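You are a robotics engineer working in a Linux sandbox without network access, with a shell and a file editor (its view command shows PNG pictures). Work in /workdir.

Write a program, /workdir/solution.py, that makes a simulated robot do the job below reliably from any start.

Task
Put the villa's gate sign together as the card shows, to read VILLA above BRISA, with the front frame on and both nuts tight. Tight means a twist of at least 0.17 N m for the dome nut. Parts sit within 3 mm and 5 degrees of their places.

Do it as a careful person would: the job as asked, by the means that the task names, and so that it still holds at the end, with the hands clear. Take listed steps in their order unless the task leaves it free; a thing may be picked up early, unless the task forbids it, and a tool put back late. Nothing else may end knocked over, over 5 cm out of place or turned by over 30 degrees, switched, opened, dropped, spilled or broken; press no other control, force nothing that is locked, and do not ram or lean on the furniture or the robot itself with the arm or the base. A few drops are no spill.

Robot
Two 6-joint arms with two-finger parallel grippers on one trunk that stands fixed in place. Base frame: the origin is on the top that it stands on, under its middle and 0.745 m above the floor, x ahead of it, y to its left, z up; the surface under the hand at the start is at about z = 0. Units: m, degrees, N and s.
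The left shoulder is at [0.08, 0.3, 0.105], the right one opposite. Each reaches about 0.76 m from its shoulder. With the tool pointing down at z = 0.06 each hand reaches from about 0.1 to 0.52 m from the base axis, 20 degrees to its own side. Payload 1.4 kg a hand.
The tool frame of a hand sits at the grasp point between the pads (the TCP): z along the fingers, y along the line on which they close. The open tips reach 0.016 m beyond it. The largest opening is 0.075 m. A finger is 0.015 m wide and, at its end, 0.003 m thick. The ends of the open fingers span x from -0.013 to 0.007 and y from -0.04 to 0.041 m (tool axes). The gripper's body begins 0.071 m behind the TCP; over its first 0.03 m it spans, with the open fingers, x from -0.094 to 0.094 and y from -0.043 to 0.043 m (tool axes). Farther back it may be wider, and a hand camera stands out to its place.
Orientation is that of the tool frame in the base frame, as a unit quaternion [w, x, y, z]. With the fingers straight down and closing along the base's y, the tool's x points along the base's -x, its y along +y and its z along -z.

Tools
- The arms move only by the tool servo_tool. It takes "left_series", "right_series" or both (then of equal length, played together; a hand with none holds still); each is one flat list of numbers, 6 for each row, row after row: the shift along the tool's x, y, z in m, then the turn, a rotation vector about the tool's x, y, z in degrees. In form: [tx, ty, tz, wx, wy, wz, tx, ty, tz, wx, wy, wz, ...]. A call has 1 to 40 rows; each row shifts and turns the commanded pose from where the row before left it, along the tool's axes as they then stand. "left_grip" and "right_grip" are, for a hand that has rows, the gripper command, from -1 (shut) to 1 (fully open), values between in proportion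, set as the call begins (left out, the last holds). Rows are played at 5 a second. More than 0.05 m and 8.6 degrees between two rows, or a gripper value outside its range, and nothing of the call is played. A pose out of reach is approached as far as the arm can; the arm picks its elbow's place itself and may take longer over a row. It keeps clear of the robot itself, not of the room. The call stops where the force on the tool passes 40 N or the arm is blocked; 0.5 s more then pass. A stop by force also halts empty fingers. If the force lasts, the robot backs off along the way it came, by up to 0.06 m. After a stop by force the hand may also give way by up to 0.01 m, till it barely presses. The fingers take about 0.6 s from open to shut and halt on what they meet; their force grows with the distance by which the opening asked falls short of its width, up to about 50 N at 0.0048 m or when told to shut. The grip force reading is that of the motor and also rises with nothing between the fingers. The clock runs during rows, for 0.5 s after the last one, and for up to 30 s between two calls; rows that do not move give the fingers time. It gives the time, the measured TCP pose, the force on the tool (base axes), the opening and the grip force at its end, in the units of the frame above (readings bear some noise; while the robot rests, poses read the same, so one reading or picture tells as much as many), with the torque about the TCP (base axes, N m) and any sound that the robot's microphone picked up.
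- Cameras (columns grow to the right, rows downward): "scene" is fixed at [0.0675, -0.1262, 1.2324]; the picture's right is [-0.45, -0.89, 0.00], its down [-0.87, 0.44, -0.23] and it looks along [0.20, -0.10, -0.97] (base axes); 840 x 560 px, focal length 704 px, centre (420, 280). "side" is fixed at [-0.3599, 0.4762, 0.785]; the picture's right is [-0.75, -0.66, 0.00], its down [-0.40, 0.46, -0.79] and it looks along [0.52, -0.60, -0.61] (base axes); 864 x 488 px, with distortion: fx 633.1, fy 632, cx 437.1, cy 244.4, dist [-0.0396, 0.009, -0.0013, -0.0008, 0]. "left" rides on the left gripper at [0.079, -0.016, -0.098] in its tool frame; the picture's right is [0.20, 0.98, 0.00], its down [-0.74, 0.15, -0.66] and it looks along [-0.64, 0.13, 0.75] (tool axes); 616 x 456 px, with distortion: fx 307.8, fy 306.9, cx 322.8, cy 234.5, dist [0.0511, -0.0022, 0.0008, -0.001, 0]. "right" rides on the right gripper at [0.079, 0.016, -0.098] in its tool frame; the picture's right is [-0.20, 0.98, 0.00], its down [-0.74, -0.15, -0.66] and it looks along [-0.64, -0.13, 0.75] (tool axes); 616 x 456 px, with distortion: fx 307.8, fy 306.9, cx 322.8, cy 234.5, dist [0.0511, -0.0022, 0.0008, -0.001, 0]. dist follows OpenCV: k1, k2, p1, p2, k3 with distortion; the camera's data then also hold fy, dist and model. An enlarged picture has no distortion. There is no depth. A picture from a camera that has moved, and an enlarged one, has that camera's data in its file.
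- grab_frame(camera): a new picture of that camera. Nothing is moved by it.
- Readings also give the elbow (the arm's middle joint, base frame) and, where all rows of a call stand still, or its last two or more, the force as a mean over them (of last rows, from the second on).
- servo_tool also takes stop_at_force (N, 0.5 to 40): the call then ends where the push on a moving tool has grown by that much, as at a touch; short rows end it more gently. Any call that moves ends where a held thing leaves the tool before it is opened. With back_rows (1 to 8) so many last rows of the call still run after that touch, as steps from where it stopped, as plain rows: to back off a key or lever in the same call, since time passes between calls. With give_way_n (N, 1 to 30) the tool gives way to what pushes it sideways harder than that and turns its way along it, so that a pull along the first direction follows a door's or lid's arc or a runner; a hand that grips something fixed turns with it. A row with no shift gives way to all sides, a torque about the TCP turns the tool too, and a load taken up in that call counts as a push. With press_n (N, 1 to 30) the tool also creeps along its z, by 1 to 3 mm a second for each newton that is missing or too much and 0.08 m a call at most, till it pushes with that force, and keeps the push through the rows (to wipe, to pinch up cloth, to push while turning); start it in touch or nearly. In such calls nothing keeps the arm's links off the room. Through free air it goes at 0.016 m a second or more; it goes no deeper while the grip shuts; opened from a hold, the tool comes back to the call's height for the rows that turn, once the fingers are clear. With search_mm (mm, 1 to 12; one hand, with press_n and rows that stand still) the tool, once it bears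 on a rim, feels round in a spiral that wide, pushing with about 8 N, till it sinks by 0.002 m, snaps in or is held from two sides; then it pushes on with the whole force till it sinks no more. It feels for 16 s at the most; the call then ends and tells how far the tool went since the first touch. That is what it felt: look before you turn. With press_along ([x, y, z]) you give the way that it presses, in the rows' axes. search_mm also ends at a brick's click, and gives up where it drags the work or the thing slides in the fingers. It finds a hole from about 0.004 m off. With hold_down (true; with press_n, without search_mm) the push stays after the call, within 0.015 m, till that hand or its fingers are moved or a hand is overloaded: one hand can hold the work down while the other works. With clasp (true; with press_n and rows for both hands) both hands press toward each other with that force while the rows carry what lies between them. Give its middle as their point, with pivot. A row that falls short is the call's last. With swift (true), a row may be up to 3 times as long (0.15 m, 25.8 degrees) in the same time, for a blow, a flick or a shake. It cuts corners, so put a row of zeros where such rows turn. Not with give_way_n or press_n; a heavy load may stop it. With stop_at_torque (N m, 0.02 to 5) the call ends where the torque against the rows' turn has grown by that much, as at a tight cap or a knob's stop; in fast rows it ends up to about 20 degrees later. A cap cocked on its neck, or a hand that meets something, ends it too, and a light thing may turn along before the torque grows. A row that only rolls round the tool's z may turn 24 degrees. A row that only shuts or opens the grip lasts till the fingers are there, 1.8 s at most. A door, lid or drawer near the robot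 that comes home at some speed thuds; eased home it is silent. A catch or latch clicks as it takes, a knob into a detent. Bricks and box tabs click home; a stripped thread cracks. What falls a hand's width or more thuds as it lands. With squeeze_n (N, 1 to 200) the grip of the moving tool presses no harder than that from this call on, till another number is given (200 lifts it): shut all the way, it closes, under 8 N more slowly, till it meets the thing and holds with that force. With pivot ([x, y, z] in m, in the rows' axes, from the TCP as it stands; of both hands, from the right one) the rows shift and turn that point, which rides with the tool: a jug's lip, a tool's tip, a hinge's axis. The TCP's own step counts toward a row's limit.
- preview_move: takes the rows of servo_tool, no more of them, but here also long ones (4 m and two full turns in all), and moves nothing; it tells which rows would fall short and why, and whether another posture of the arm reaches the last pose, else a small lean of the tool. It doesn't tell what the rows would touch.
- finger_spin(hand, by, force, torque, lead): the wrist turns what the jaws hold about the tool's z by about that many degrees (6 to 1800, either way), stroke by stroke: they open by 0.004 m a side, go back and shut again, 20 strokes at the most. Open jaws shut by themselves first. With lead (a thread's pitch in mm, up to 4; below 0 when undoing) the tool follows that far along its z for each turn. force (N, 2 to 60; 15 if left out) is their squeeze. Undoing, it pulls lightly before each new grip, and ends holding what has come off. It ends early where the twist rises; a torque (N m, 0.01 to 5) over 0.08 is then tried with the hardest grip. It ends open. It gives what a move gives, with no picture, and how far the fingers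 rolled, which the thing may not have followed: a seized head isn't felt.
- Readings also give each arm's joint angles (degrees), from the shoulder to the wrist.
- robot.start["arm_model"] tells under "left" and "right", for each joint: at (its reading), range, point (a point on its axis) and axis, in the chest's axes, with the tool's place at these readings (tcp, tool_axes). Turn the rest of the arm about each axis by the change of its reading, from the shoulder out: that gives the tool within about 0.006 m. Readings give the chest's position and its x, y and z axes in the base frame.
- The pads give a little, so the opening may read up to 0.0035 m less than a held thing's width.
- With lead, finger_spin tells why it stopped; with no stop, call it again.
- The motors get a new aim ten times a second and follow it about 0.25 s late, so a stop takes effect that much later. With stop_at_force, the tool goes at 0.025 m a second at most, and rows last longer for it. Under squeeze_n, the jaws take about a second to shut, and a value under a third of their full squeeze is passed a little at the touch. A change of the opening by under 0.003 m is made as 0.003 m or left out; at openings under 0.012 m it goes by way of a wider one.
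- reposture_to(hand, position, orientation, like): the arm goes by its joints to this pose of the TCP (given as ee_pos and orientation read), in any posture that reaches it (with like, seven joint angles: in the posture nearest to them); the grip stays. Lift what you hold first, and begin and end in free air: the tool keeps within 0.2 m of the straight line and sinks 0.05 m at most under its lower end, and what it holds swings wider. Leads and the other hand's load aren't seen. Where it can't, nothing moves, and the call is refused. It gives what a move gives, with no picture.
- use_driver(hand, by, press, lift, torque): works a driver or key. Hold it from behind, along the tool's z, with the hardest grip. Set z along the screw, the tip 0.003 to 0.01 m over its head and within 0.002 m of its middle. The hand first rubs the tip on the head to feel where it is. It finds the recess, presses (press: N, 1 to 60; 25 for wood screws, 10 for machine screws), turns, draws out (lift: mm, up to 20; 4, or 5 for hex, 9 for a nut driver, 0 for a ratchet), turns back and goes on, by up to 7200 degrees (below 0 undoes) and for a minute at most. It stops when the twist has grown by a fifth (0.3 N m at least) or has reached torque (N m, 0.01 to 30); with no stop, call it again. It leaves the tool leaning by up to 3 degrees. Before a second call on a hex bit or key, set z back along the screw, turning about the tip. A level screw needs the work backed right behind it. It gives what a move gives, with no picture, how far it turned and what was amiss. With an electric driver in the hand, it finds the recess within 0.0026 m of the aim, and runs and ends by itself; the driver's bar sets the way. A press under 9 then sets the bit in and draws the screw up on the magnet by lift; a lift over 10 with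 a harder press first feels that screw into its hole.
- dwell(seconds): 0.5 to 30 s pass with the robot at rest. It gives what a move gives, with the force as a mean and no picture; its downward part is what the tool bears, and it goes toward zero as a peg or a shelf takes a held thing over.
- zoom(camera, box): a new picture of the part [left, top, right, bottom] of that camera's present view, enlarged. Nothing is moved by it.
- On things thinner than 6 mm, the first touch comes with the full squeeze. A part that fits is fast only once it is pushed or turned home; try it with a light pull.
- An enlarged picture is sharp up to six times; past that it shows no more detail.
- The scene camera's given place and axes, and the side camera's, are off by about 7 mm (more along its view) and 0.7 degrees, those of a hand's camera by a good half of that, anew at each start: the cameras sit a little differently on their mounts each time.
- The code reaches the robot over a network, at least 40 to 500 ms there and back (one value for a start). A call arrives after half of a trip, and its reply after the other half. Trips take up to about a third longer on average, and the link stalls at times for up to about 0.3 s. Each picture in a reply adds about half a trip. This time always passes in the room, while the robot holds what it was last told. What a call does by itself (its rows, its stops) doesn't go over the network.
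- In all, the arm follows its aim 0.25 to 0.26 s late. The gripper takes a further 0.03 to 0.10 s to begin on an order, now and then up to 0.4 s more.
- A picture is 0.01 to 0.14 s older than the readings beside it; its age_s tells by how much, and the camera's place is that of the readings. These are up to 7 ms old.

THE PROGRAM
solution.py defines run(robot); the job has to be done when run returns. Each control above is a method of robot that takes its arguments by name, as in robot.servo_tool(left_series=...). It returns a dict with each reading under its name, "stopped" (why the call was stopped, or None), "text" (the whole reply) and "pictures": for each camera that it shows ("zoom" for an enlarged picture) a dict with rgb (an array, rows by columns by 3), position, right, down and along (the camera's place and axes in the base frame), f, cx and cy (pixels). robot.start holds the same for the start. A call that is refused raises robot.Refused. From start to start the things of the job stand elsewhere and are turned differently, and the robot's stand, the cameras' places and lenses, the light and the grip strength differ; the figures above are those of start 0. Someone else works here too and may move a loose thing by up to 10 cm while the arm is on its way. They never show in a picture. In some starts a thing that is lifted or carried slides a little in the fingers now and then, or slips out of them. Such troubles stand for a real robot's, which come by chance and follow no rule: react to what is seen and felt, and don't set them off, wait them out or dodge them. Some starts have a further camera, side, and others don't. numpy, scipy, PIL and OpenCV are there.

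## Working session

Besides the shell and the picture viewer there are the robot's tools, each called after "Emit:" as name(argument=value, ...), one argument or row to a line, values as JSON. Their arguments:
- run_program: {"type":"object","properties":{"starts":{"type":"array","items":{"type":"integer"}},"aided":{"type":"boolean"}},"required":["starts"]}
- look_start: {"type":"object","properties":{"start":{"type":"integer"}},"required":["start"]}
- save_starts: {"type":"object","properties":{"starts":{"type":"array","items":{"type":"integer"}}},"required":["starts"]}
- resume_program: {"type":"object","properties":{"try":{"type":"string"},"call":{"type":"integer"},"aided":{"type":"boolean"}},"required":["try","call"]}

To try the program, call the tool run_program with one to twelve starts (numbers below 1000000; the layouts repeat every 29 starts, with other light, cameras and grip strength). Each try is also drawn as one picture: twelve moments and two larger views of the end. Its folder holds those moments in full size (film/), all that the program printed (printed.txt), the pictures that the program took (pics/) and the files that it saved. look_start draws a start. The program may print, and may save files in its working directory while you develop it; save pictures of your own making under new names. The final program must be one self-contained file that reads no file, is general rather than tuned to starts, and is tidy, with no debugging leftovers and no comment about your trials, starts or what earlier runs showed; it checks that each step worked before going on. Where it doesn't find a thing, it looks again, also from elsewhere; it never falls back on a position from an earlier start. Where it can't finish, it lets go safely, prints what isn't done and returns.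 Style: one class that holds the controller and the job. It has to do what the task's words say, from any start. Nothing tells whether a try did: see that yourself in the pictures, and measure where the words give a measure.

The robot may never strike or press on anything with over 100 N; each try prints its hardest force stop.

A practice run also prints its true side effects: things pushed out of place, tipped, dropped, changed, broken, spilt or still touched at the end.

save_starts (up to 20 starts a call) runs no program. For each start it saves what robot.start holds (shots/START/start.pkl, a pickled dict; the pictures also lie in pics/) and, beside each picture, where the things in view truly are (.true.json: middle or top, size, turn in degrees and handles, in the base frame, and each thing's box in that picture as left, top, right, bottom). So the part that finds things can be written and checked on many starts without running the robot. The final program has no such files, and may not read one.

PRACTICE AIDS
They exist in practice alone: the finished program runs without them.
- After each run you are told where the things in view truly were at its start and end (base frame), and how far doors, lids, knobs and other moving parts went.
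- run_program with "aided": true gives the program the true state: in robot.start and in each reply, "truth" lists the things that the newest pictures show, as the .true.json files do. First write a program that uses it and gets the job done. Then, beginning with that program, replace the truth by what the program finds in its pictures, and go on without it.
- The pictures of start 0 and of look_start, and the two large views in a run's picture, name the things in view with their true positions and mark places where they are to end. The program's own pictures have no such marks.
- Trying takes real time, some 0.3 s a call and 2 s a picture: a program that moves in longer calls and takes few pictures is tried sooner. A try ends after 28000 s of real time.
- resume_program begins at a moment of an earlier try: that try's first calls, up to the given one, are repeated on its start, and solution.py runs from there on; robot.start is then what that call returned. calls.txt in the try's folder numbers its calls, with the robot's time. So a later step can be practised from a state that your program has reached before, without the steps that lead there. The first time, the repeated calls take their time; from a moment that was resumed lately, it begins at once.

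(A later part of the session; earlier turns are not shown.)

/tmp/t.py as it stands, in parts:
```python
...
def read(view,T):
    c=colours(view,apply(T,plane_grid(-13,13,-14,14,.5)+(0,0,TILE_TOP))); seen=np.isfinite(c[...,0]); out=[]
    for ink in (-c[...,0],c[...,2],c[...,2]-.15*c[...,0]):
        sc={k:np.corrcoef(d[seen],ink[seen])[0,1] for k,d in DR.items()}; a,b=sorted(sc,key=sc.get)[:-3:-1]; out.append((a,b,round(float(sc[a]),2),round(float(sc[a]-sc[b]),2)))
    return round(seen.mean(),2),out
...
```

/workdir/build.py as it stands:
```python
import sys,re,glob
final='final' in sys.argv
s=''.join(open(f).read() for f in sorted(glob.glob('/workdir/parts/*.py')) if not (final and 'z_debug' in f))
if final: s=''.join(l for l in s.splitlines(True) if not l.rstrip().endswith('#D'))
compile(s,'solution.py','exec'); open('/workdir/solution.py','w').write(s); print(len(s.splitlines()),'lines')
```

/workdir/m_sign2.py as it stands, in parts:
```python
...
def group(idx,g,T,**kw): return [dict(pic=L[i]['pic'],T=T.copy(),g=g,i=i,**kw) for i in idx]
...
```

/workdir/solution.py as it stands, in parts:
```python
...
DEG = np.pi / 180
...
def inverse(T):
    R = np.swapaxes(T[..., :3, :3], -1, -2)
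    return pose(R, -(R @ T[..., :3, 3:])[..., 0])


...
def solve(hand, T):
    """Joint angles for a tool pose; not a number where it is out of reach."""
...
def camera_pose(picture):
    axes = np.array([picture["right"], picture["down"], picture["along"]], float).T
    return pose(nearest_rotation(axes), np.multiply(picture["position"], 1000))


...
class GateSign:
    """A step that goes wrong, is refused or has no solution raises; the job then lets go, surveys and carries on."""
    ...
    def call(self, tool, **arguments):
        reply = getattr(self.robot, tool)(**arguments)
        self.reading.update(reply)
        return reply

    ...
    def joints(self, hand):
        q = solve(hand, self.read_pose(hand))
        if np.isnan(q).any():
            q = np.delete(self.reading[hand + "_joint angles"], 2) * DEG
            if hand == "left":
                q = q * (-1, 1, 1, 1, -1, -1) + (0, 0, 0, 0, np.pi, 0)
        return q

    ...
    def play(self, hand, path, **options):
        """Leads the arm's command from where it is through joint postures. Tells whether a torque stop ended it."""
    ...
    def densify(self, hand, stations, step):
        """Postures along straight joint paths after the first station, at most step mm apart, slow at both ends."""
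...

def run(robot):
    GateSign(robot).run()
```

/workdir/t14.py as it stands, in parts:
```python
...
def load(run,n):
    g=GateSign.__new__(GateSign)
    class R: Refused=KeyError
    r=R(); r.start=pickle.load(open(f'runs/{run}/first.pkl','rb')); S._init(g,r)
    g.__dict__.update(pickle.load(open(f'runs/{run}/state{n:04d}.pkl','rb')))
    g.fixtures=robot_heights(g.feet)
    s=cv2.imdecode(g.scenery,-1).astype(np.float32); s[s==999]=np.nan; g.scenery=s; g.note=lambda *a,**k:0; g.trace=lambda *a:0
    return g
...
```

```bash
cd /workdir; cat parts/a_geom.py; grep -n "def " parts/d_class.py | sed -n 34,100p
```

```text
"""Assembles the gate sign: letter tiles, front frame, two dome nuts.

Lengths are in mm and angles in radians inside this file; the robot's units are used only at its interface.
A part's frame has x along the reading direction, y toward the top of the sign and z up, with z = 0 under the part.
"""
from collections import Counter
from contextlib import suppress
from functools import lru_cache, partial
from itertools import product

import cv2
import numpy as np
from scipy.optimize import linprog
from scipy.spatial.transform import Rotation

DEG = np.pi / 180


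# ---------------------------------------------------------------- rigid geometry (works on stacks of poses)

def pose(R=np.eye(3), p=(0, 0, 0)):
    R, p = np.asarray(R, float), np.asarray(p, float)
    T = np.zeros(np.broadcast_shapes(R.shape[:-2], p.shape[:-1]) + (4, 4))
    T[..., :3, :3], T[..., :3, 3], T[..., 3, 3] = R, p, 1
    return T


def shift(x=0, y=0, z=0):
    return pose(p=np.stack(np.broadcast_arrays(x, y, z), -1))


def turn(axis, angle):
    angle = np.asarray(angle, float)
    i, j = (axis + 1) % 3, (axis + 2) % 3
    T = np.zeros(angle.shape + (4, 4))
    T[..., axis, axis] = T[..., 3, 3] = 1
    T[..., i, i] = T[..., j, j] = np.cos(angle)
    T[..., j, i], T[..., i, j] = np.sin(angle), -np.sin(angle)
    return T


def flat(x, y, yaw, z=0):
    return shift(x, y, z) @ turn(2, yaw)


def inverse(T):
    R = np.swapaxes(T[..., :3, :3], -1, -2)
    return pose(R, -(R @ T[..., :3, 3:])[..., 0])


def apply(T, points):
    return np.asarray(points, float) @ np.swapaxes(T[..., :3, :3], -1, -2) + T[..., None, :3, 3]


def to_pose(v):
    return pose(Rotation.from_rotvec(v[..., 3:]).as_matrix(), v[..., :3])


def to_vector(T):
    return np.concatenate([T[..., :3, 3], Rotation.from_matrix(T[..., :3, :3]).as_rotvec()], -1)


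def yaw_of(T):
    return np.arctan2(T[..., 1, 0], T[..., 0, 0])


def tilt_of(T):
    return np.arccos(np.clip(np.abs(T[..., 2, 2]), 0, 1))


def level(T, z=0):
    return flat(T[0, 3], T[1, 3], yaw_of(T), z)


def gap(A, B):
    """Distance between two poses in the table's plane."""
    return np.linalg.norm(A[..., :2, 3] - B[..., :2, 3], axis=-1)


def nearest_rotation(M):
    u, _, v = np.linalg.svd(M)
    return u @ v


def box(x, y, z=(0,)):
    return np.array([(a, b, c) for a in x for b in y for c in z], float)


# ---------------------------------------------------------------- the arms

SIDE = {"left": 1, "right": -1}
JOINT_LOW = np.array([-148, -88, 2, -88, 2, -118]) * DEG
JOINT_HIGH = np.array([148, 118, 175, 88, 178, 118]) * DEG
UPPER_ARM, FOREARM, WRIST = 264, (245, 60), 74
FLANGE = turn(1, np.pi / 2) @ shift(44, 0, 166.3)
DOWN = turn(1, np.pi)
TIP = 16


def arm_base(hand):
    return shift(60, 300 * SIDE[hand], 105)


def links(hand, q):
    """Frames of the upper arm, the forearm, the wrist and the tool. Both arms count their joints alike here."""
    upper = arm_base(hand) @ turn(2, q[..., 0]) @ shift(20) @ turn(1, q[..., 1])
    fore = upper @ shift(z=UPPER_ARM) @ turn(1, q[..., 2] - np.pi / 2)
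    wrist = fore @ shift(FOREARM[0], 0, FOREARM[1]) @ turn(1, q[..., 3])
    return upper, fore, wrist, wrist @ shift(WRIST) @ turn(2, np.pi / 2 - q[..., 4]) @ turn(0, q[..., 5]) @ FLANGE


def forward(hand, q):
    return links(hand, q)[3]


def solve(hand, T):
    """Joint angles for a tool pose; not a number where it is out of reach."""
    W = inverse(arm_base(hand)) @ T @ inverse(FLANGE)
    swing = np.arctan2(W[..., 1, 3], W[..., 0, 3])
    W = turn(2, -swing) @ W
    pitch = np.arctan2(-W[..., 0, 0], -W[..., 2, 0]) + np.pi / 2
    aside = np.arcsin(np.clip(W[..., 1, 0], -1, 1))
    rest = turn(2, -aside) @ turn(1, -pitch) @ W
    u, v = W[..., 0, 3] - 20 - WRIST * np.cos(pitch), W[..., 2, 3] + WRIST * np.sin(pitch)
    a, b, c = UPPER_ARM, np.hypot(*FOREARM), np.hypot(u, v)
    with np.errstate(invalid="ignore"):
        shoulder = np.arctan2(u, v) - np.arccos((a * a + c * c - b * b) / (2 * a * c))
        elbow = np.pi - np.arccos((a * a + b * b - c * c) / (2 * a * b)) + np.arctan2(FOREARM[1], FOREARM[0])
    return np.stack([swing, shoulder, elbow, pitch - shoulder - elbow + np.pi / 2, np.pi / 2 - aside,
                     np.arctan2(rest[..., 2, 1], rest[..., 1, 1])], -1)


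def leeway(q):
    """How far a posture is from the ends of its joints and from a stretched elbow."""
    spare = np.minimum(np.minimum(q - JOINT_LOW, JOINT_HIGH - q).min(-1), (q[..., 2] - 24 * DEG) / 2)
    return np.nan_to_num(spare, nan=-1)
283:    def look(self, camera, centre=None, radius=None):
298:    def calibrate(self, hand):
309:    def model(self, part):
314:    def find(self, view, part, guess, radius, slack):
327:    def slack(kind, aside, up, tilt, yaw):
333:    def uncluttered(self, view, look, cover=None):
339:    def identify(self, camera, look, guess):
343:        def settled(T):
373:    def missing(self):
379:    def guesses(self, camera, view, look):
394:    def find_feet(self):
408:    def wants(self, kind):
411:    def taken(self, look):
419:    def search(self, camera):
441:    def survey(self):
473:    def surroundings(self):
477:    def things(self, without):
502:    def heights(self, without=(), margin=2):
506:    def sight(self, hand, part, radius, view=None):
537:    def sign_model(self, eye):
545:    def hover(self, hand, goal, height, tolerance, look, lever=30):
557:    def effort(self, hand, poses, grasps, heights, fingers, spare):
575:    def penalty(self, hand, T):
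585:    def plan(self, part, goals, heights, extra):
598:    def detour(self, part, goals, heights, picks, ends):
602:        def best_few(costs, count):
618:    def stages(self, part, heights):
630:    def get_bearings(self, hand):
648:    def pick(self, hand, part, grasp):
650:        def goal():
682:    def draw_out(self, hand, part):
694:    def check_hold(self, hand, view, radius):
719:    def release(self, hand, extra):
725:    def set_down(self, hand, T):
741:    def put_aside(self, hand):
754:    def watch(self, hand, radius):
758:    def carry(self, hand, place, height=HOVER):
764:    def hold_over(self, hand, place, height, tolerance, lever=30):
768:    def on_sign(self, hand):
772:    def tips_over_load(self):
776:    def tool_for(self, place):
782:    def slot_pose(slot, x=None):
786:    def open_slots(self):
794:    def slot_cost(self, slot):
800:    def lay_tile(self, hand, slot, place):
835:    def slide(self, hand, push, depths):
840:    def check_tile(self, hand, part, slot):
858:    def fit_frame(self, hand, _, place):
877:    def check_frame(self, hand, part, radius):
891:    def wrench(self, end, yaw, z):
895:    def stroke(self, hand, end):
903:    def twist(self, hand, end, angles, **options):
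910:    def touch_stud(self, hand, place, tolerance):
916:    def start_nut(self, hand, end, _):
945:    def nut_height(self, hand, end, guess):
957:    def wind(self, hand, end):
961:            def goal():
964:            def look():
987:    def torque(self, hand):
993:    def tighten(self, hand, end, friction):
1008:    def resume_nut(self, end):
1018:    def jobs(self):
1037:    def stray(self, part):
1043:    def clearing(parts):
1047:    def best_move(self, jobs, cramped=False):
1062:    def next_move(self):
1077:    def advance(self):
```

```bash
cd /workdir; sed -n 525,556p runs/059_start626498/calls.txt | cut -c1-400; ls runs/059_start626498 | tail -30; sed -n 800,860p runs/059_start626498/trace.txt | cut -c1-200
```

```text
525 1027.8 s servo_tool
526 1028.0 s zoom
527 1029.7 s servo_tool
528 1029.9 s zoom
529 1031.4 s servo_tool
530 1032.9 s servo_tool
531 1035.7 s servo_tool
532 1036.1 s preview_move
533 1036.4 s preview_move
534 1040.3 s servo_tool
535 1040.6 s zoom
536 1041.8 s zoom
537 1045.2 s servo_tool
538 1045.4 s zoom
539 1047.7 s servo_tool
540 1047.9 s zoom
541 1050.2 s servo_tool
542 1050.4 s zoom
543 1052.7 s servo_tool
544 1053.0 s zoom
545 1055.3 s servo_tool
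546 1055.5 s zoom
547 1057.8 s servo_tool
548 1058.0 s zoom
549 1060.7 s servo_tool
550 1060.9 s zoom
551 1063.2 s servo_tool
552 1063.4 s zoom
553 1065.7 s servo_tool
554 1066.0 s preview_move
555 1066.2 s preview_move
556 1066.5 s preview_move
n0296.jpg
n0297.jpg
n0298.jpg
n0299.jpg
n0307.jpg
n0308.jpg
n0309.jpg
n0311.jpg
n0312.jpg
pics
printed.txt
solution.py
state0050.pkl
state0075.pkl
state0103.pkl
state0127.pkl
state0149.pkl
state0169.pkl
state0194.pkl
state0221.pkl
state0244.pkl
state0268.pkl
state0294.pkl
state0326.pkl
state0343.pkl
state0368.pkl
state0395.pkl
state0531.pkl
state0607.pkl
trace.txt
667 1130s ODD {'left hand would fall short': 'row 2, 3, 4, 5, 6, 7, 8, 9, 10, 11, 12, 13, 14, 15, 16, 17, 18, 19, 20, 21, 22, 23, 24, 25'} None
668 1130s ODD {'left hand would fall short': 'row 2, 3, 4, 5, 6, 7, 8, 9, 10, 11, 12, 13, 14, 15, 16, 17, 18, 19, 20, 21, 22, 23, 24, 25'} None
669 1130s ODD {'left hand would fall short': 'row 2, 3, 4, 5, 6, 7, 8, 9, 10, 11, 12, 13, 14, 15, 16, 17, 18, 19, 20, 21, 22, 23, 24, 25'} None
670 1130s ODD {'left hand would fall short': 'row 2, 3, 4, 5, 6, 7, 8, 9, 10, 11, 12, 13, 14, 15, 16, 17, 18, 19, 20, 21, 22, 23, 24, 25'} None
670 1130s retrace 51
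671 1132s ODD {'left hand out of reach, approached as far as the arm can': 'row 1 (row 1: joint 4 at its end (1 is at the shoulder); short by 0.005 m and 0.0 degrees)'} None
671 1132s SETBACK the left arm was stopped: left hand out of reach, approached as far as the arm can
671 1132s routes left [142.  15.  72.  82.  90.   0.] worst 0
672 1132s ODD {'left hand would fall short': 'row 2, 3, 4, 5, 6, 7, 8, 9, 10, 11, 12, 13, 14, 15, 16, 17, 18, 19, 20, 21, 22, 23, 24, 25'} None
673 1132s ODD {'left hand would fall short': 'row 2, 3, 4, 5, 6, 7, 8, 9, 10, 11, 12, 13, 14, 15, 16, 17, 18, 19, 20, 21, 22, 23, 24, 25'} None
674 1132s ODD {'left hand would fall short': 'row 2, 3, 4, 5, 6, 7, 8, 9, 10, 11, 12, 13, 14, 15, 16, 17, 18, 19, 20, 21, 22, 23, 24, 25'} None
675 1132s ODD {'left hand would fall short': 'row 2, 3, 4, 5, 6, 7, 8, 9, 10, 11, 12, 13, 14, 15, 16, 17, 18, 19, 20, 21, 22, 23, 24, 25'} None
676 1132s ODD {'left hand would fall short': 'row 3, 4, 5, 6, 7, 8, 9, 10, 11, 12, 13, 14, 15, 16, 17, 18, 19, 20, 21, 22, 23, 24, 25, 2'} None
677 1132s ODD {'left hand would fall short': 'row 2, 3, 4, 5, 6, 7, 8, 9, 10, 11, 12, 13, 14, 15, 16, 17, 18, 19, 20, 21, 22, 23, 24, 25'} None
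677 1132s retrace 51
678 1135s ODD {'left hand out of reach, approached as far as the arm can': 'row 1 (row 1: joint 4 at its end (1 is at the shoulder); short by 0.006 m and 1.0 degrees)'} None
678 1135s SETBACK the left arm was stopped: left hand out of reach, approached as far as the arm can
678 1135s routes left [142.  15.  72.  82.  90.   0.] worst 0
679 1135s ODD {'left hand would fall short': 'row 2, 3, 4, 5, 6, 7, 8, 9, 10, 11, 12, 13, 14, 15, 16, 17, 18, 19, 20, 21, 22, 23, 24, 25'} None
680 1135s ODD {'left hand would fall short': 'row 2, 3, 4, 5, 6, 7, 8, 9, 10, 11, 12, 13, 14, 15, 16, 17, 18, 19, 20, 21, 22, 23, 24, 25'} None
681 1135s ODD {'left hand would fall short': 'row 3, 4, 5, 6, 7, 8, 9, 10, 11, 12, 13, 14, 15, 16, 17, 18, 19, 20, 21, 22, 23, 24, 25, 2'} None
682 1135s ODD {'left hand would fall short': 'row 2, 3, 4, 5, 6, 7, 8, 9, 10, 11, 12, 13, 14, 15, 16, 17, 18, 19, 20, 21, 22, 23, 24, 25'} None
683 1135s ODD {'left hand would fall short': 'row 3, 4, 5, 6, 7, 8, 9, 10, 11, 12, 13, 14, 15, 16, 17, 18, 19, 20, 21, 22, 23, 24, 25, 2'} None
684 1135s ODD {'left hand would fall short': 'row 2, 3, 4, 5, 6, 7, 8, 9, 10, 11, 12, 13, 14, 15, 16, 17, 18, 19, 20, 21, 22, 23, 24, 25'} None
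684 1135s retrace 50
685 1138s ODD {'left hand out of reach, approached as far as the arm can': 'row 2 (row 2: joint 4 at its end (1 is at the shoulder); short by 0.017 m and 1.0 degrees)'} None
685 1138s SETBACK the left arm was stopped: left hand out of reach, approached as far as the arm can
685 1138s routes left [142.  15.  72.  82.  90.   0.] worst 0
686 1138s ODD {'left hand would fall short': 'row 2, 3, 4, 5, 6, 7, 8, 9, 10, 11, 12, 13, 14, 15, 16, 17, 18, 19, 20, 21, 22, 23, 24, 25'} None
687 1138s ODD {'left hand would fall short': 'row 2, 3, 4, 5, 6, 7, 8, 9, 10, 11, 12, 13, 14, 15, 16, 17, 18, 19, 20, 21, 22, 23, 24, 25'} None
688 1138s ODD {'left hand would fall short': 'row 3, 4, 5, 6, 7, 8, 9, 10, 11, 12, 13, 14, 15, 16, 17, 18, 19, 20, 21, 22, 23, 24, 25, 2'} None
689 1138s ODD {'left hand would fall short': 'row 2, 3, 4, 5, 6, 7, 8, 9, 10, 11, 12, 13, 14, 15, 16, 17, 18, 19, 20, 21, 22, 23, 24, 25'} None
690 1138s ODD {'left hand would fall short': 'row 3, 4, 5, 6, 7, 8, 9, 10, 11, 12, 13, 14, 15, 16, 17, 18, 19, 20, 21, 22, 23, 24, 25, 2'} None
691 1138s ODD {'left hand would fall short': 'row 2, 3, 4, 5, 6, 7, 8, 9, 10, 11, 12, 13, 14, 15, 16, 17, 18, 19, 20, 21, 22, 23, 24, 25'} None
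691 1138s retrace 50
692 1140s ODD {'left hand out of reach, approached as far as the arm can': 'row 1 (row 1: joint 4 at its end (1 is at the shoulder); short by 0.005 m and 0.0 degrees)'} None
692 1140s SETBACK the left arm was stopped: left hand out of reach, approached as far as the arm can
692 1140s routes left [142.  15.  72.  82.  90.   0.] worst 0
693 1140s ODD {'left hand would fall short': 'row 2, 3, 4, 5, 6, 7, 8, 9, 10, 11, 12, 13, 14, 15, 16, 17, 18, 19, 20, 21, 22, 23, 24, 25'} None
694 1140s ODD {'left hand would fall short': 'row 3, 4, 5, 6, 7, 8, 9, 10, 11, 12, 13, 14, 15, 16, 17, 18, 19, 20, 21, 22, 23, 24, 25, 2'} None
695 1140s ODD {'left hand would fall short': 'row 2, 3, 4, 5, 6, 7, 8, 9, 10, 11, 12, 13, 14, 15, 16, 17, 18, 19, 20, 21, 22, 23, 24, 25'} None
696 1140s ODD {'left hand would fall short': 'row 3, 4, 5, 6, 7, 8, 9, 10, 11, 12, 13, 14, 15, 16, 17, 18, 19, 20, 21, 22, 23, 24, 25, 2'} None
697 1140s ODD {'left hand would fall short': 'row 2, 3, 4, 5, 6, 7, 8, 9, 10, 11, 12, 13, 14, 15, 16, 17, 18, 19, 20, 21, 22, 23, 24, 25'} None
698 1140s ODD {'left hand would fall short': 'row 3, 4, 5, 6, 7, 8, 9, 10, 11, 12, 13, 14, 15, 16, 17, 18, 19, 20, 21, 22, 23, 24, 25, 2'} None
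698 1140s retrace 50
699 1143s ODD {'left hand out of reach, approached as far as the arm can': 'row 2 (row 2: joint 4 at its end (1 is at the shoulder); short by 0.017 m and 1.0 degrees)'} None
699 1143s SETBACK the left arm was stopped: left hand out of reach, approached as far as the arm can
699 1143s routes left [142.  15.  72.  82.  90.   0.] worst 0
700 1143s ODD {'left hand would fall short': 'row 3, 4, 5, 6, 7, 8, 9, 10, 11, 12, 13, 14, 15, 16, 17, 18, 19, 20, 21, 22, 23, 24, 25, 2'} None
701 1143s ODD {'left hand would fall short': 'row 3, 4, 5, 6, 7, 8, 9, 10, 11, 12, 13, 14, 15, 16, 17, 18, 19, 20, 21, 22, 23, 24, 25, 2'} None
702 1143s ODD {'left hand would fall short': 'row 2, 3, 4, 5, 6, 7, 8, 9, 10, 11, 12, 13, 14, 15, 16, 17, 18, 19, 20, 21, 22, 23, 24, 25'} None
703 1143s ODD {'left hand would fall short': 'row 3, 4, 5, 6, 7, 8, 9, 10, 11, 12, 13, 14, 15, 16, 17, 18, 19, 20, 21, 22, 23, 24, 25, 2'} None
704 1143s ODD {'left hand would fall short': 'row 3, 4, 5, 6, 7, 8, 9, 10, 11, 12, 13, 14, 15, 16, 17, 18, 19, 20, 21, 22, 23, 24, 25, 2'} None
705 1143s ODD {'left hand would fall short': 'row 3, 4, 5, 6, 7, 8, 9, 10, 11, 12, 13, 14, 15, 16, 17, 18, 19, 20, 21, 22, 23, 24, 25, 2'} None
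705 1143s retrace 50
706 1145s ODD {'left hand out of reach, approached as far as the arm can': 'row 1 (row 1: joint 4 at its end (1 is at the shoulder); short by 0.006 m and 0.0 degrees)'} None
```

```bash
cd /workdir; cat > /tmp/l.py <<'E'
import glob,re,numpy as np
n=0
for f in sorted(glob.glob('runs/0[45]*/trace.txt')):
    L=open(f).read().split('\n')
    for i,l in enumerate(L):
        m=re.match(r'(\d+) (\d+)s lag \[(.*?)\] was',l)
        if m:
            v=np.array(m.group(3).split(),float); n+=1
            if np.abs(v).max()>4.5 and 'routes' in L[i-1]:
                nxt=[x for x in L[i+1:i+8] if ' lag ' in x][:1]
                print(f[5:25],L[i-1][:70],'|',v,'|',nxt[0][:60] if nxt else '')
print(n)
E
python3 /tmp/l.py | tail -40; sed -n 283,297p parts/d_class.py; sed -n 545,556p parts/d_class.py;  sed -n 648,682p parts/d_class.py; ls runs/059_start626498/film | head -20
```

```text
040_start11/trace.tx 581 1073s routes left [ -13.   54.   38.   82.   88. -101.] worst 0 | [-0.63  0.69 -1.03  5.15 -0.46  0.11] | 586 1082s lag [-0.38  2.01 -2.18 -2.69 -0.21 -0.04] was [-0.
040_start11/trace.tx 604 1105s routes left [ -51.   33.   70.   72.   89. -102.] worst 0 | [ 0.32 -1.35  5.   -7.75 -2.69  0.84] | 608 1114s lag [-0.52  1.01 -0.49  0.22 -0.77 -0.8 ] was [-0.
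041_start19/trace.tx 541 826s routes left [142.  15.  72.  82.  90.   0.] worst 0 | [-0.16 -1.29  4.58 -3.15  0.43  0.05] | 
046_start6072/trace. 595 1192s routes left [ -51.   32.   70.   72.   89. -101.] worst 0 | [-0.08  0.02  3.45 -4.68 -1.17  0.1 ] | 599 1203s lag [-0.09  0.28 -0.32  0.47 -0.24 -0.21] was [-0.
052_start20236/trace 452 770s routes right [ 61.  53.  37.  71.  83. -27.] worst 0 | [-0.53 -2.14  3.83 -5.36  0.79 -0.87] | 456 778s lag [-0.22  0.84  0.7  -0.82 -0.28 -0.56] was [-0.2
059_start626498/trac 532 1036s routes left [ -13.   56.   35.   84.   88. -101.] worst 0 | [-0.22  0.77 -1.61  8.43 -0.29 -0.35] | 537 1045s lag [-0.14  1.98 -1.92 -3.27 -0.2   0.11] was [-0.
059_start626498/trac 608 1093s routes left [-23.  56.  34.  84.  89.  99.] worst 0 | [-0.1  -0.14 -2.    7.86 -0.36 -0.24] | 
8438
    def look(self, camera, centre=None, radius=None):
        """An undistorted picture of a camera's whole field, or enlarged round a point."""
        lens = self.lens[camera]
        size = np.array(lens["rgb"].shape[1::-1], float)
        middle, half = size / 2, size / 2
        if centre is not None:
            uv, depth = project({**lens, "pose": self.eye(camera)}, [centre])
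            half = size / 2 * np.clip(radius * lens["f"] / depth[0] / (size[1] / 2), 0.15, 1)
            middle = np.clip(uv[0], half, size - half)
        window = np.round(np.r_[middle - half, middle + half]).astype(int).tolist()
        view = make_view(self.call("zoom", camera=camera, box=window)["pictures"]["zoom"], self.eye(camera))
        if camera in SIDE and camera in self.calibrated:
            return masked(view, [apply(self.tool(camera), block) for block in hand_blocks(self.opening(camera))])
        return view

    def hover(self, hand, goal, height, tolerance, look, lever=30):
        """Comes to rest over a goal, again and again until a look shows the hand to be close enough."""
        for attempt in range(8):
            self.steer(hand, self.above(goal(), height))
            look()
            self.trace(f"hover {height}: miss {self.miss(hand, self.above(goal(), height), lever):.2f} {v6(inverse(self.above(goal(), height) @ shift(z=TIP)) @ self.tool(hand) @ shift(z=TIP))}")  #D
            if self.miss(hand, self.above(goal(), height), lever) < tolerance * (1 + attempt / 6):
                return
        raise RuntimeError("the hand does not settle over its goal")

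    # ---- planning

    def pick(self, hand, part, grasp):
        """Takes a part up, unless a better look shows a nut to lie otherwise than was thought, or the frame on."""
        def goal():
            return part["pose"] @ grasp["tool"]

        self.travel(hand, self.posture(hand, self.above(goal(), HOVER)), grasp["opening"])
        seen = self.identify(hand, "nut", part["pose"]) if part["kind"] in NUTS else None
        if seen and seen["score"] > part["score"] and abs(seen["tilt"] - part["tilt"]) > 20 * DEG:
            return part.update(seen)
        if part["kind"] == "frame" and gap(part["pose"], self.sign["pose"]) < 6 and self.check_frame(hand, part, 25):
            return
        self.sight(hand, part, 25)
        part["mapped"], extra = None, 0
        for attempt in range(4):
            self.hover(hand, goal, 15, 1.2, lambda: self.sight(hand, part, 5))
            left = self.sink(hand, shift(z=-extra) @ goal()) - extra
            if abs(left) < 1.6 + 0.3 * attempt:
                break
            extra = np.clip(extra + left / 2, -2, 2)
        else:
            raise RuntimeError(f"the fingers do not get down to the {part['kind']}")
        self.grip(hand, 0, 4)
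        part.update(hand=hand, width=self.opening(hand), grasp=grasp, hold=inverse(grasp["tool"]), score=0)
        self.note(f"gripped {self.opening(hand):.1f} force {self.reading[hand + '_finger_force']}")  #D
        if not grasp["width"] - 4.5 < part["width"] < grasp["width"] + 1.5:
            self.grip(hand, grasp["opening"])
            raise RuntimeError(f"the fingers did not close on the {part['kind']}")
        self.held = part
        self.frame_lifted |= part["kind"] == "frame"
        if part["cover"] is not None:
            self.draw_out(hand, part)
        self.rise(hand)
        self.check_hold(hand, self.look(hand, (self.tool(hand) @ part["hold"])[:3, 3], RADIUS[part["kind"]] + 8), 5)

    def draw_out(self, hand, part):
00_0s.png
01_38s.png
02_74s.png
03_130s.png
04_186s.png
05_269s.png
06_382s.png
07_530s.png
08_688s.png
09_853s.png
10_1001s.png
11_1145s.png
```

```bash
cd /workdir; python3 - <<'E'
import cv2,glob,numpy as np
d='runs/059_start626498/'
ims=[cv2.resize(cv2.imread(d+f'n0{k}.jpg'),(400,300)) for k in (289,290,291,292,293,299) if cv2.imread(d+f'n0{k}.jpg') is not None]
while len(ims)<6: ims.append(ims[0]*0)
cv2.imwrite('view/b.png',np.vstack([np.hstack(ims[:3]),np.hstack(ims[3:])]))
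E
ls runs/059_start626498/pics | tail -30 | head -30
```

```text
591_zoom.json
591_zoom.png
592_zoom.json
592_zoom.png
594_zoom.json
594_zoom.png
596_zoom.json
596_zoom.png
598_zoom.json
598_zoom.png
600_zoom.json
600_zoom.png
603_zoom.json
603_zoom.png
605_zoom.json
605_zoom.png
607_zoom.json
607_zoom.png
609_zoom.json
609_zoom.png
662_zoom.json
662_zoom.png
663_zoom.json
663_zoom.png
664_zoom.json
664_zoom.png
669_zoom.json
669_zoom.png
670_zoom.json
670_zoom.png[ WARN:0@0.009] global loadsave.cpp:275 findDecoder imread_('runs/059_start626498/n0289.jpg'): can't open/read file: check file path/integrity
```

View /workdir/view/b.png

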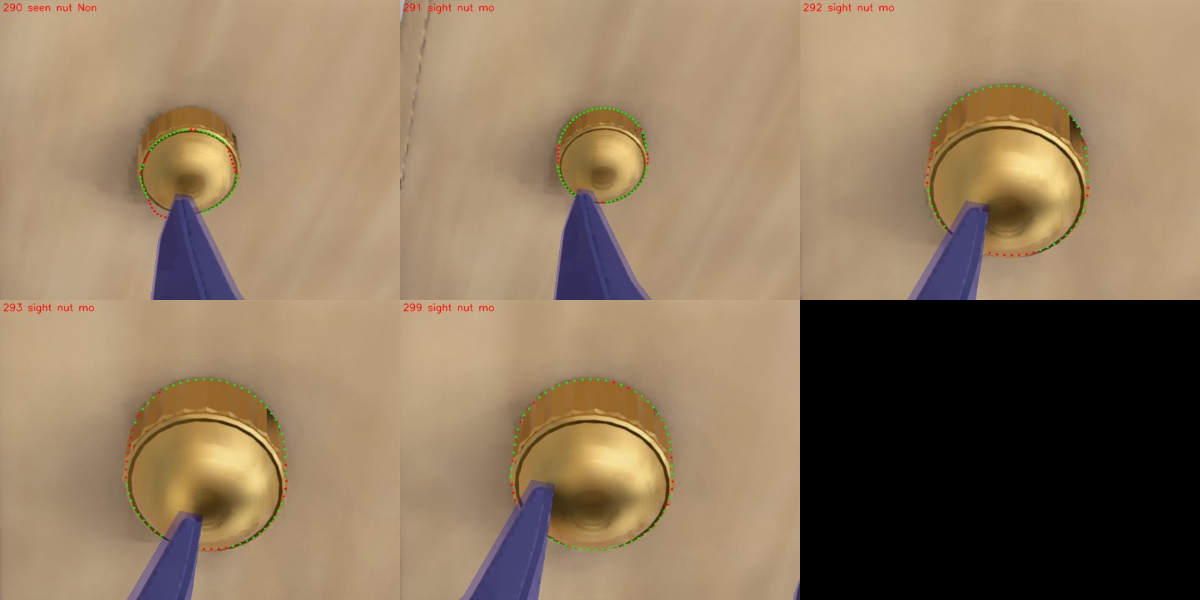

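```bash
cd /workdir; cat > /tmp/j.py <<'E'
import json,glob,pickle,sys,numpy as np
sys.path.insert(0,'/workdir')
import importlib.util
spec=importlib.util.spec_from_file_location('s','/workdir/runs/059_start626498/solution.py'); s=importlib.util.module_from_spec(spec); spec.loader.exec_module(s)
st=pickle.load(open('runs/059_start626498/state0531.pkl','rb'))
print(type(st), list(st)[:30] if isinstance(st,dict) else '')
m=st['mount']['left']
print('aim',np.round(st['aim']['left']/s.DEG,1), st['reading']['left_joint angles'], np.round(st['errors']['left'][:6]/s.DEG,1), np.round(st['errors']['left'][6:],2))
fs=sorted(glob.glob('runs/059_start626498/pics/*_zoom.json'))
for f in fs[-45:]:
    j=json.load(open(f))
    try:
        T=s.camera_pose(j)@s.inverse(m)
        print(f[-14:], j.get('camera'), np.round(s.solve('left',T)/s.DEG,1), np.round(T[:3,3]))
    except Exception as e: print(f,e,list(j))
E
python3 /tmp/j.py; grep -v "Setback" runs/059_start626498/printed.txt | tail -30 | cut -c1-250
```

```text
<class 'dict'> ['mount', 'errors', 'doubt', 'aim', 'lag', 'trail', 'calibrated', 'oriented', 'parked', 'feet', 'sign', 'rest', 'loose', 'held', 'sign_found', 'frame_lifted', 'tiles', 'framed', 'nuts', 'ground', 'avoided', 'surveys', 'count', 'notes', 'scenery']
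Not done: 1 nuts
Traceback (most recent call last):
  File "/tmp/j.py", line 8, in <module>
    print('aim',np.round(st['aim']['left']/s.DEG,1), st['reading']['left_joint angles'], np.round(st['errors']['left'][:6]/s.DEG,1), np.round(st['errors']['left'][6:],2))
                                                     ~~^^^^^^^^^^^
KeyError: 'reading'
```

View /workdir/runs/059_start626498/film/11_1145s.png

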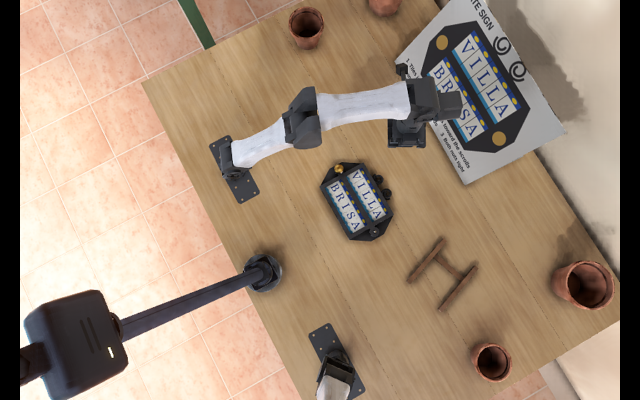

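```bash
cd /workdir; sed -i "s/, st\['reading'\]\['left_joint angles'\]//" /tmp/j.py; python3 /tmp/j.py; cat parts/z_debug.py | sed -n 1,60p; cat runs/059_start626498/pics/591_zoom.json | head -c 900
```

```text
<class 'dict'> ['mount', 'errors', 'doubt', 'aim', 'lag', 'trail', 'calibrated', 'oriented', 'parked', 'feet', 'sign', 'rest', 'loose', 'held', 'sign_found', 'frame_lifted', 'tiles', 'framed', 'nuts', 'ground', 'avoided', 'surveys', 'count', 'notes', 'scenery']
aim [-24.3   4.7 108.6  60.8  89.1 -66.6] [ 0.2  0.3  1.3  4.1  1.6 -1.8] [37.07 -5.7   1.08 -0.   -0.01  0.   -0.37  0.2  -0.24]
/484_zoom.json None [ -23.     1.4  121.5   51.1   89.8 -101.3] [318. 144.  48.]
/491_zoom.json None [ -23.4    1.8  121.1   51.5   89.4 -101.6] [318. 143.  47.]
/492_zoom.json None [ -23.4    1.8  121.1   51.5   89.4 -101.6] [318. 143.  47.]
/498_zoom.json None [ -23.3    1.9  121.    51.3   89.4 -101.4] [319. 143.  48.]
/499_zoom.json None [ -23.3    1.9  121.    51.3   89.4 -101.4] [319. 143.  47.]
/506_zoom.json None [ -23.1    1.6  121.3   51.4   89.6 -101.4] [318. 144.  48.]
/507_zoom.json None [ -23.1    1.6  121.3   51.4   89.6 -101.4] [318. 144.  48.]
/513_zoom.json None [ -23.6    1.2  122.    50.8   89.2 -102. ] [316. 144.  46.]
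/514_zoom.json None [ -23.6    1.2  122.    50.8   89.2 -102. ] [316. 144.  46.]
/516_zoom.json None [ -23.3    1.9  121.5   50.9   89.8 -101.9] [318. 142.  46.]
/518_zoom.json None [ -23.3    1.6  121.8   50.7   89.6 -101.9] [318. 143.  46.]
/525_zoom.json None [ -23.1    1.7  122.1   50.4   89.5 -101.6] [318. 145.  44.]
/526_zoom.json None [ -23.1    1.7  122.1   50.4   89.5 -101.6] [318. 145.  44.]
/532_zoom.json None [ -23.2    2.   121.6   51.    89.6 -101.5] [317. 144.  45.]
/533_zoom.json None [ -23.2    2.   121.6   51.    89.6 -101.5] [317. 144.  45.]
/540_zoom.json None [ -23.2    1.8  122.    50.3   89.4 -101.8] [318. 144.  44.]
/541_zoom.json None [ -23.2    1.8  122.    50.3   89.4 -101.8] [318. 144.  44.]
/543_zoom.json None [ -23.5    1.8  121.8   50.8   89.3 -101.7] [317. 144.  45.]
/549_zoom.json None [ -23.5    1.6  122.1   50.5   89.5 -101.8] [316. 143.  44.]
/550_zoom.json None [ -23.5    1.6  122.1   50.6   89.5 -101.8] [316. 143.  44.]
/555_zoom.json None [ -23.6    1.1  122.6   50.4   89.7 -102.9] [315. 143.  44.]
/556_zoom.json None [ -23.6    1.1  122.6   50.4   89.7 -102.9] [315. 143.  44.]
/559_zoom.json None [ -23.5    1.6  122.4   50.2   89.5 -102.1] [317. 143.  43.]
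/563_zoom.json None [ -23.5    2.2  122.3   49.7   89.3 -100.1] [317. 143.  41.]
/567_zoom.json None [-23.4   3.5 120.8  50.1  89.3 -94.1] [317. 143.  41.]
/569_zoom.json None [-23.1   3.6 120.7  49.9  89.4 -91.9] [318. 144.  41.]
/578_zoom.json None [-23.3   6.3 117.7  50.2  89.2 -76.5] [320. 144.  39.]
/580_zoom.json None [-23.4   6.8 117.1  50.5  89.2 -74.8] [320. 144.  39.]
/582_zoom.json None [-23.4   6.9 117.   50.3  89.2 -73.3] [320. 144.  39.]
/584_zoom.json None [-23.4   7.5 116.4  50.6  89.3 -71.4] [320. 144.  39.]
/591_zoom.json None [ -12.8   55.2   37.    75.1   88.6 -100.5] [583. 141.  73.]
/592_zoom.json None [ -12.8   55.2   36.6   75.    88.6 -100.4] [584. 141.  75.]
/594_zoom.json None [ -13.1   52.8   46.8   78.7   88.3 -101.1] [536. 150.  41.]
/596_zoom.json None [ -13.    52.1   48.1   78.7   88.4 -100.9] [532. 152.  41.]
/598_zoom.json None [ -12.9   52.2   48.    78.6   88.4 -100.9] [533. 152.  41.]
/600_zoom.json None [ -13.2   52.5   47.8   77.7   88.2 -101.2] [536. 149.  40.]
/603_zoom.json None [ -13.1   53.5   46.3   78.    88.5 -100.8] [540. 149.  39.]
/605_zoom.json None [ -13.2   53.2   46.9   77.8   88.4 -100.9] [539. 148.  39.]
/607_zoom.json None [ -13.4   52.7   47.8   77.2   88.2 -101.1] [538. 148.  38.]
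/609_zoom.json None [ -13.2   53.1   46.9   77.9   88.7 -101. ] [538. 148.  39.]
/662_zoom.json None [-87.3   nan   nan   nan  66.   33.8] [167. -46. 994.]
/663_zoom.json None [-87.3   nan   nan   nan  66.   33.8] [167. -46. 994.]
/664_zoom.json None [-87.3   nan   nan   nan  66.   33.8] [167. -46. 994.]
/669_zoom.json None [-23.6  57.2  35.3  76.7  88.9  98.8] [574. 126.  64.]
/670_zoom.json None [-23.6  57.2  35.2  76.7  88.9  98.8] [574. 126.  64.]


import pickle, os, time, sys
np.set_printoptions(precision=2, suppress=True, linewidth=200)
def v6(T): return to_vector(T) / (1, 1, 1, DEG, DEG, DEG)
def _overlay(view, items, gamma=.7):
    im = (255 * (view['image'][..., 2::-1] / 255.) ** gamma).astype(np.uint8).copy()
    im[view['hidden'] > 0] = im[view['hidden'] > 0] // 4 * 3 + np.array([50, 0, 0], np.uint8)
    for model, T in items:
        pts, n, tg, good = find_edges(view, T, model, .7)
        if not len(pts): continue
        uv, d = project(view, apply(T, pts)); e = np.abs(((tg - uv) * n).sum(1)) * d / view['f']
        for p, g, ee, dd in zip(uv, good, e, d):
            cv2.circle(im, tuple(int(a) for a in (p - .5) * 16), 18, (0, 255, 0) if g and ee < 2.5 * np.hypot(.5 * dd / view['f'], .1) else (0, 0, 255), -1, cv2.LINE_AA, 4)
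    return im
def _trace(self, text):
    with open('trace.txt', 'a') as f: f.write(f"{self.count if hasattr(self,'count') else 0} {self.reading.get('clock', 0):.0f}s {text}\n")
def _note(self, text, view=None, items=(), loud=False, chart=False):
    self.notes = getattr(self, 'notes', 0) + 1
    _trace(self, (f'[{self.notes}] ' if view is not None or chart else '') + text)
    if loud and getattr(self, 'verbose', False): print(text)
    if view is not None:
        im = _overlay(view, items); cv2.putText(im, f'{self.notes} {text[:12]}', (4, 16), 0, .5, (0, 0, 255), 1, cv2.LINE_AA)
        cv2.imwrite(f'n{self.notes:04d}.jpg', im, [cv2.IMWRITE_JPEG_QUALITY, 85])
    if chart:
        H = self.heights(); im = cv2.applyColorMap(np.uint8(np.minimum(np.sqrt(H) * 16, 255)), cv2.COLORMAP_JET)
        cv2.imwrite(f'n{self.notes:04d}.jpg', np.ascontiguousarray(np.swapaxes(im, 0, 1)[::-1, ::-1]))
    if loud or chart:
        state = {k: v for k, v in self.__dict__.items() if k not in ('robot', 'troubles', 'fixtures', 'lens', 'reading', 'scenery') and not callable(v)}
        state['scenery'] = cv2.imencode('.png', np.nan_to_num(self.scenery, nan=999).astype(np.uint16))[1]
        pickle.dump(state, open(f"state{self.count:04d}.pkl", 'wb'))
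GateSign.note, GateSign.trace = _note, _trace
def _odd(self, reply):
    usual = ('left_', 'right_', 'clock', 'chest', 'text', 'pictures', 'stopped', 'truth')
    extra = {k: str(v)[:90] for k, v in reply.items() if not k.startswith(usual) and 'allow a turn' not in k and 'every row' not in k and 'times; it' not in k}
    if extra or reply.get('stopped'): self.trace(f"ODD {extra} {reply.get('stopped')}")
    if os.path.exists('/workdir/verbose'): self.trace(reply['text'])
GateSign.odd = _odd
_init = GateSign.__init__
def _resume(self, robot):
    path = '/workdir/resume.txt'
    if robot.start.get('clock', 0) > 1 and os.path.exists(path):
        d, n = open(path).read().split()[:2]
        first = pickle.load(open(f'{d}/first.pkl', 'rb')); start = robot.start
        class R: pass
        r = R(); r.start = first; r.Refused = robot.Refused; _init(self, r); self.robot = robot
        self.__dict__.update(pickle.load(open(f'{d}/state{int(n):04d}.pkl', 'rb')))
        for part in self.loose + [self.sign]:
            part.setdefault('cover', None); part.setdefault('score', 0); part['tilt'] = part.get('tilt', 0) * (part['kind'] == 'toppled nut')
        self.fixtures = robot_heights(self.feet)
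        if 'frame' in self.__dict__: self.framed = self.__dict__.pop('frame') is not None
        s = cv2.imdecode(self.scenery, -1).astype(np.float32); s[s == 999] = np.nan; self.scenery = s
        self.reading.update(robot.servo_tool(left_series=[0.] * 6)); self.count += 1
        survey = self.survey
        def skip(): del self.survey
        self.survey = skip
    else:
        first = robot.start; _init(self, robot)
    pickle.dump({k: v for k, v in first.items() if k != 'truth'}, open('first.pkl', 'wb'))
GateSign.__init__ = _resume
{"position": [0.575, 0.0617, 0.1725], "right": [-0.962, -0.1713, -0.2125], "down": [-0.2663, 0.7599, 0.5929], "along": [0.0599, 0.627, -0.7767], "f": 1027.8, "cx": 112.9, "cy": 393.7, "age_s": 0.03}
```

```bash
cd /workdir; python3 build.py final >/dev/null; cp solution.py keep/v12_letter.py; python3 - <<'E'
s=open('solution.py').read()
s=s[:s.index('def run(robot):')]+'''
def run(robot):
    g=GateSign(robot); h='left'
    np.set_printoptions(precision=1,suppress=True,linewidth=200)
    def show(t):
        r=g.reading
        print(t,'aim',g.aim[h]/DEG,'meas',g.joints(h)/DEG,r['left_joint angles'],'F',r['left_force'],'M',r['left_wrist_torque'],'tcp',r['left_ee_pos'])
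    def go(q,t):
        try:
            g.play(h,g.densify(h,[g.aim[h],np.array(q)*DEG],24))
        except RuntimeError as e: print(e)
        show(t)
    show('start')
    go([-13,20,70,83,88,-101],'up')
    go([-13,40,50,83,88,-101],'mid')
    go([-13,50,38,84,88,-101],'far high')
    robot.grab_frame(camera='scene')
    go([-13,53,36,84,88,-101],'far 2')
    go([-13,56,35,84,88,-101],'far')
    robot.grab_frame(camera='scene')
    try: robot.grab_frame(camera='side')
    except Exception as e: print(e)
    print(g.reading['text'])
    go([-13,56,35,78,88,-101],'far 78')
    go([-13,56,35,84,88,-101],'far 84')
    go([-13,40,50,83,88,-101],'mid')
    go([-13,40,50,96,88,-101],'over')
    r=g.reading
    rep=g.call('reposture_to',hand=h,position=r['left_ee_pos'],orientation=r['left_orientation'],like=r['left_joint angles'])
    print(rep['text']); g.aim[h]=g.joints(h); show('reposture')
    go([-13,40,50,80,88,-101],'mid 80')
    go([-13,20,70,83,88,-101],'up')
    r=g.reading
    rep=g.call('reposture_to',hand=h,position=r['left_ee_pos'],orientation=r['left_orientation'],like=r['left_joint angles'])
    g.aim[h]=g.joints(h); show('reposture'); print(g.reading['clock'])
    raise SystemError('experiment over')
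'''
open('solution.py','w').write(s)
E
```

```text
(no output)
```

Emit:
run_program(
  starts=[626498],
)

```text
start 626498: the program crashed; ended at 23 s after 16 calls; force stops 0; side effects: none; picture: runs/060_start626498/film.png
truly, at the start (base frame, m): letter tile middle [0.129, -0.146, 0.005], turned 27.0 degrees; letter tile middle [0.233, 0.35, 0.005], turned -30.0 degrees; letter tile middle [0.207, -0.329, 0.005], turned -25.0 degrees; letter tile middle [0.123, 0.085, 0.005], turned -85.0 degrees; letter tile middle [0.26, -0.149, 0.005], turned -117.0 degrees; letter tile middle [0.403, 0.384, 0.005], turned 15.0 degrees; letter tile middle [0.495, 0.086, 0.005], turned 162.0 degrees; letter tile middle [0.143, 0.019, 0.005], turned 146.0 degrees; letter tile middle [0.498, 0.194, 0.005], turned -15.0 degrees; letter tile middle [0.201, 0.249, 0.005], turned -128.0 degrees; front frame middle [0.423, -0.239, 0.017], turned -71.0 degrees; dome nut middle [0.553, 0.153, 0.009], turned 165.0 degrees; dome nut middle [0.443, 0.269, 0.009], turned -70.0 degrees; frame rest middle [0.423, -0.239, 0.007], turned -71.0 degrees; clay flower pot middle [0.405, -0.47, 0.038], turned -90.0 degrees; clay flower pot middle [0.435, 0.55, 0.043], turned -90.0 degrees
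truly, at the end (base frame, m): letter tile middle [0.129, -0.146, 0.005], turned 27.0 degrees; letter tile middle [0.233, 0.35, 0.005], turned -30.0 degrees; letter tile middle [0.207, -0.329, 0.005], turned -25.0 degrees; letter tile middle [0.123, 0.085, 0.005], turned -85.0 degrees; letter tile middle [0.26, -0.149, 0.005], turned -117.0 degrees; letter tile middle [0.403, 0.384, 0.005], turned 15.0 degrees; letter tile middle [0.495, 0.086, 0.005], turned 162.0 degrees; letter tile middle [0.143, 0.019, 0.005], turned 146.0 degrees; letter tile middle [0.498, 0.194, 0.005], turned -15.0 degrees; letter tile middle [0.201, 0.249, 0.005], turned -128.0 degrees; front frame middle [0.423, -0.239, 0.017], turned -71.0 degrees; dome nut middle [0.553, 0.153, 0.009], turned 165.0 degrees; dome nut middle [0.443, 0.269, 0.009], turned -70.0 degrees; frame rest middle [0.423, -0.239, 0.007], turned -71.0 degrees; clay flower pot middle [0.405, -0.47, 0.038], turned -90.0 degrees; sign back middle [0.334, 0.05, 0.013], turned -90.0 degrees
0.08, -0.28, -0.02] tcp [0.5851, 0.1408, 0.0738]
mid aim [ -13.   40.   50.   83.   88. -101.] meas [ -13.    40.7   49.    80.2   88.  -100.9] [13.0, 40.8, 0.0, 48.9, 80.4, 92.0, 100.9] F [1.2, -0.1, 0.2] M [-0.02, -0.1, 0.0] tcp [0.5263, 0.1539, 0.1297]
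the left arm was stopped: left hand out of reach, approached as far as the arm can
over aim [ -13.    39.5   51.8   81.2   88.1 -100.9] meas [ -13.    39.5   51.8   81.2   88.1 -100.9] [13.0, 39.4, 0.0, 52.0, 81.0, 91.9, 100.9] F [-0.1, 0.0, 0.1] M [-0.04, -0.2, -0.02] tcp [0.5134, 0.1565, 0.1248]
clock: 18.5
left_ee_pos: [0.516, 0.1567, 0.1241]
left_orientation: [0.053, -0.693, 0.717, -0.05]
left_force: [-1.6, 0.2, 0.8]
left_wrist_torque: [-0.02, -0.02, -0.01]
left_grip_width: 0.0749
left_finger_force: 0.0
left_joint angles: [13.0, 39.4, 0.0, 52.3, 80.2, 92.0, 100.9]
left_elbow: [0.243, 0.258, 0.309]
right_ee_pos: [0.3969, -0.2966, 0.1219]
right_orientation: [-0.012, -0.001, 1.0, 0.002]
right_force: [0.4, 0.0, 0.6]
right_wrist_torque: [-0.01, -0.02, 0.02]
right_grip_width: 0.0749
right_finger_force: 0.0
right_joint angles: [0.4, 25.9, 0.0, 73.6, 81.9, 89.8, 0.3]
right_elbow: [0.195, -0.2991, 0.3421]
chest position: [0.0001, -0.0001, 0.1049]
chest axes: [[1.0, 0.0, 0.0], [0.0, 1.0, 0.0], [0.0, 0.0, 1.0]]
reposture aim [ -12.9   39.4   52.2   80.3   88.  -100.9] meas [ -12.9   39.4   52.2   80.3   88.  -100.9] [13.0, 39.4, 0.0, 52.3, 80.2, 92.0, 100.9] F [-1.6, 0.2, 0.8] M [-0.02, -0.02, -0.01] tcp [0.516, 0.1567, 0.1241]
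mid 80 aim [ -13.   40.   50.   80.   88. -101.] meas [ -13.    39.4   50.6   80.2   88.  -100.8] [13.0, 39.4, 0.0, 50.6, 80.1, 92.1, 100.9] F [-2.5, 0.4, -1.1] M [0.0, 0.01, 0.02] tcp [0.5212, 0.1551, 0.1318]
up aim [ -13.   20.   70.   83.   88. -101.] meas [ -13.1   20.7   69.    83.5   88.1 -100.9] [13.1, 20.7, 0.0, 69.1, 83.5, 91.9, 101.0] F [2.1, -1.2, 0.2] M [-0.01, -0.03, -0.02] tcp [0.436, 0.174, 0.174]
reposture aim [ -13.1   20.8   69.    83.5   88.1 -101. ] meas [ -13.1   20.8   69.    83.5   88.1 -101. ] [13.1, 20.7, 0.0, 69.1, 83.4, 91.9, 101.0] F [-1.0, 1.0, -1.2] M [0.0, -0.03, 0.03] tcp [0.4363, 0.1736, 0.1737]
23.1
Traceback (most recent call last):
  File "solution.py", line 1870, in run
    raise SystemError('experiment over')
SystemError: experiment over
```

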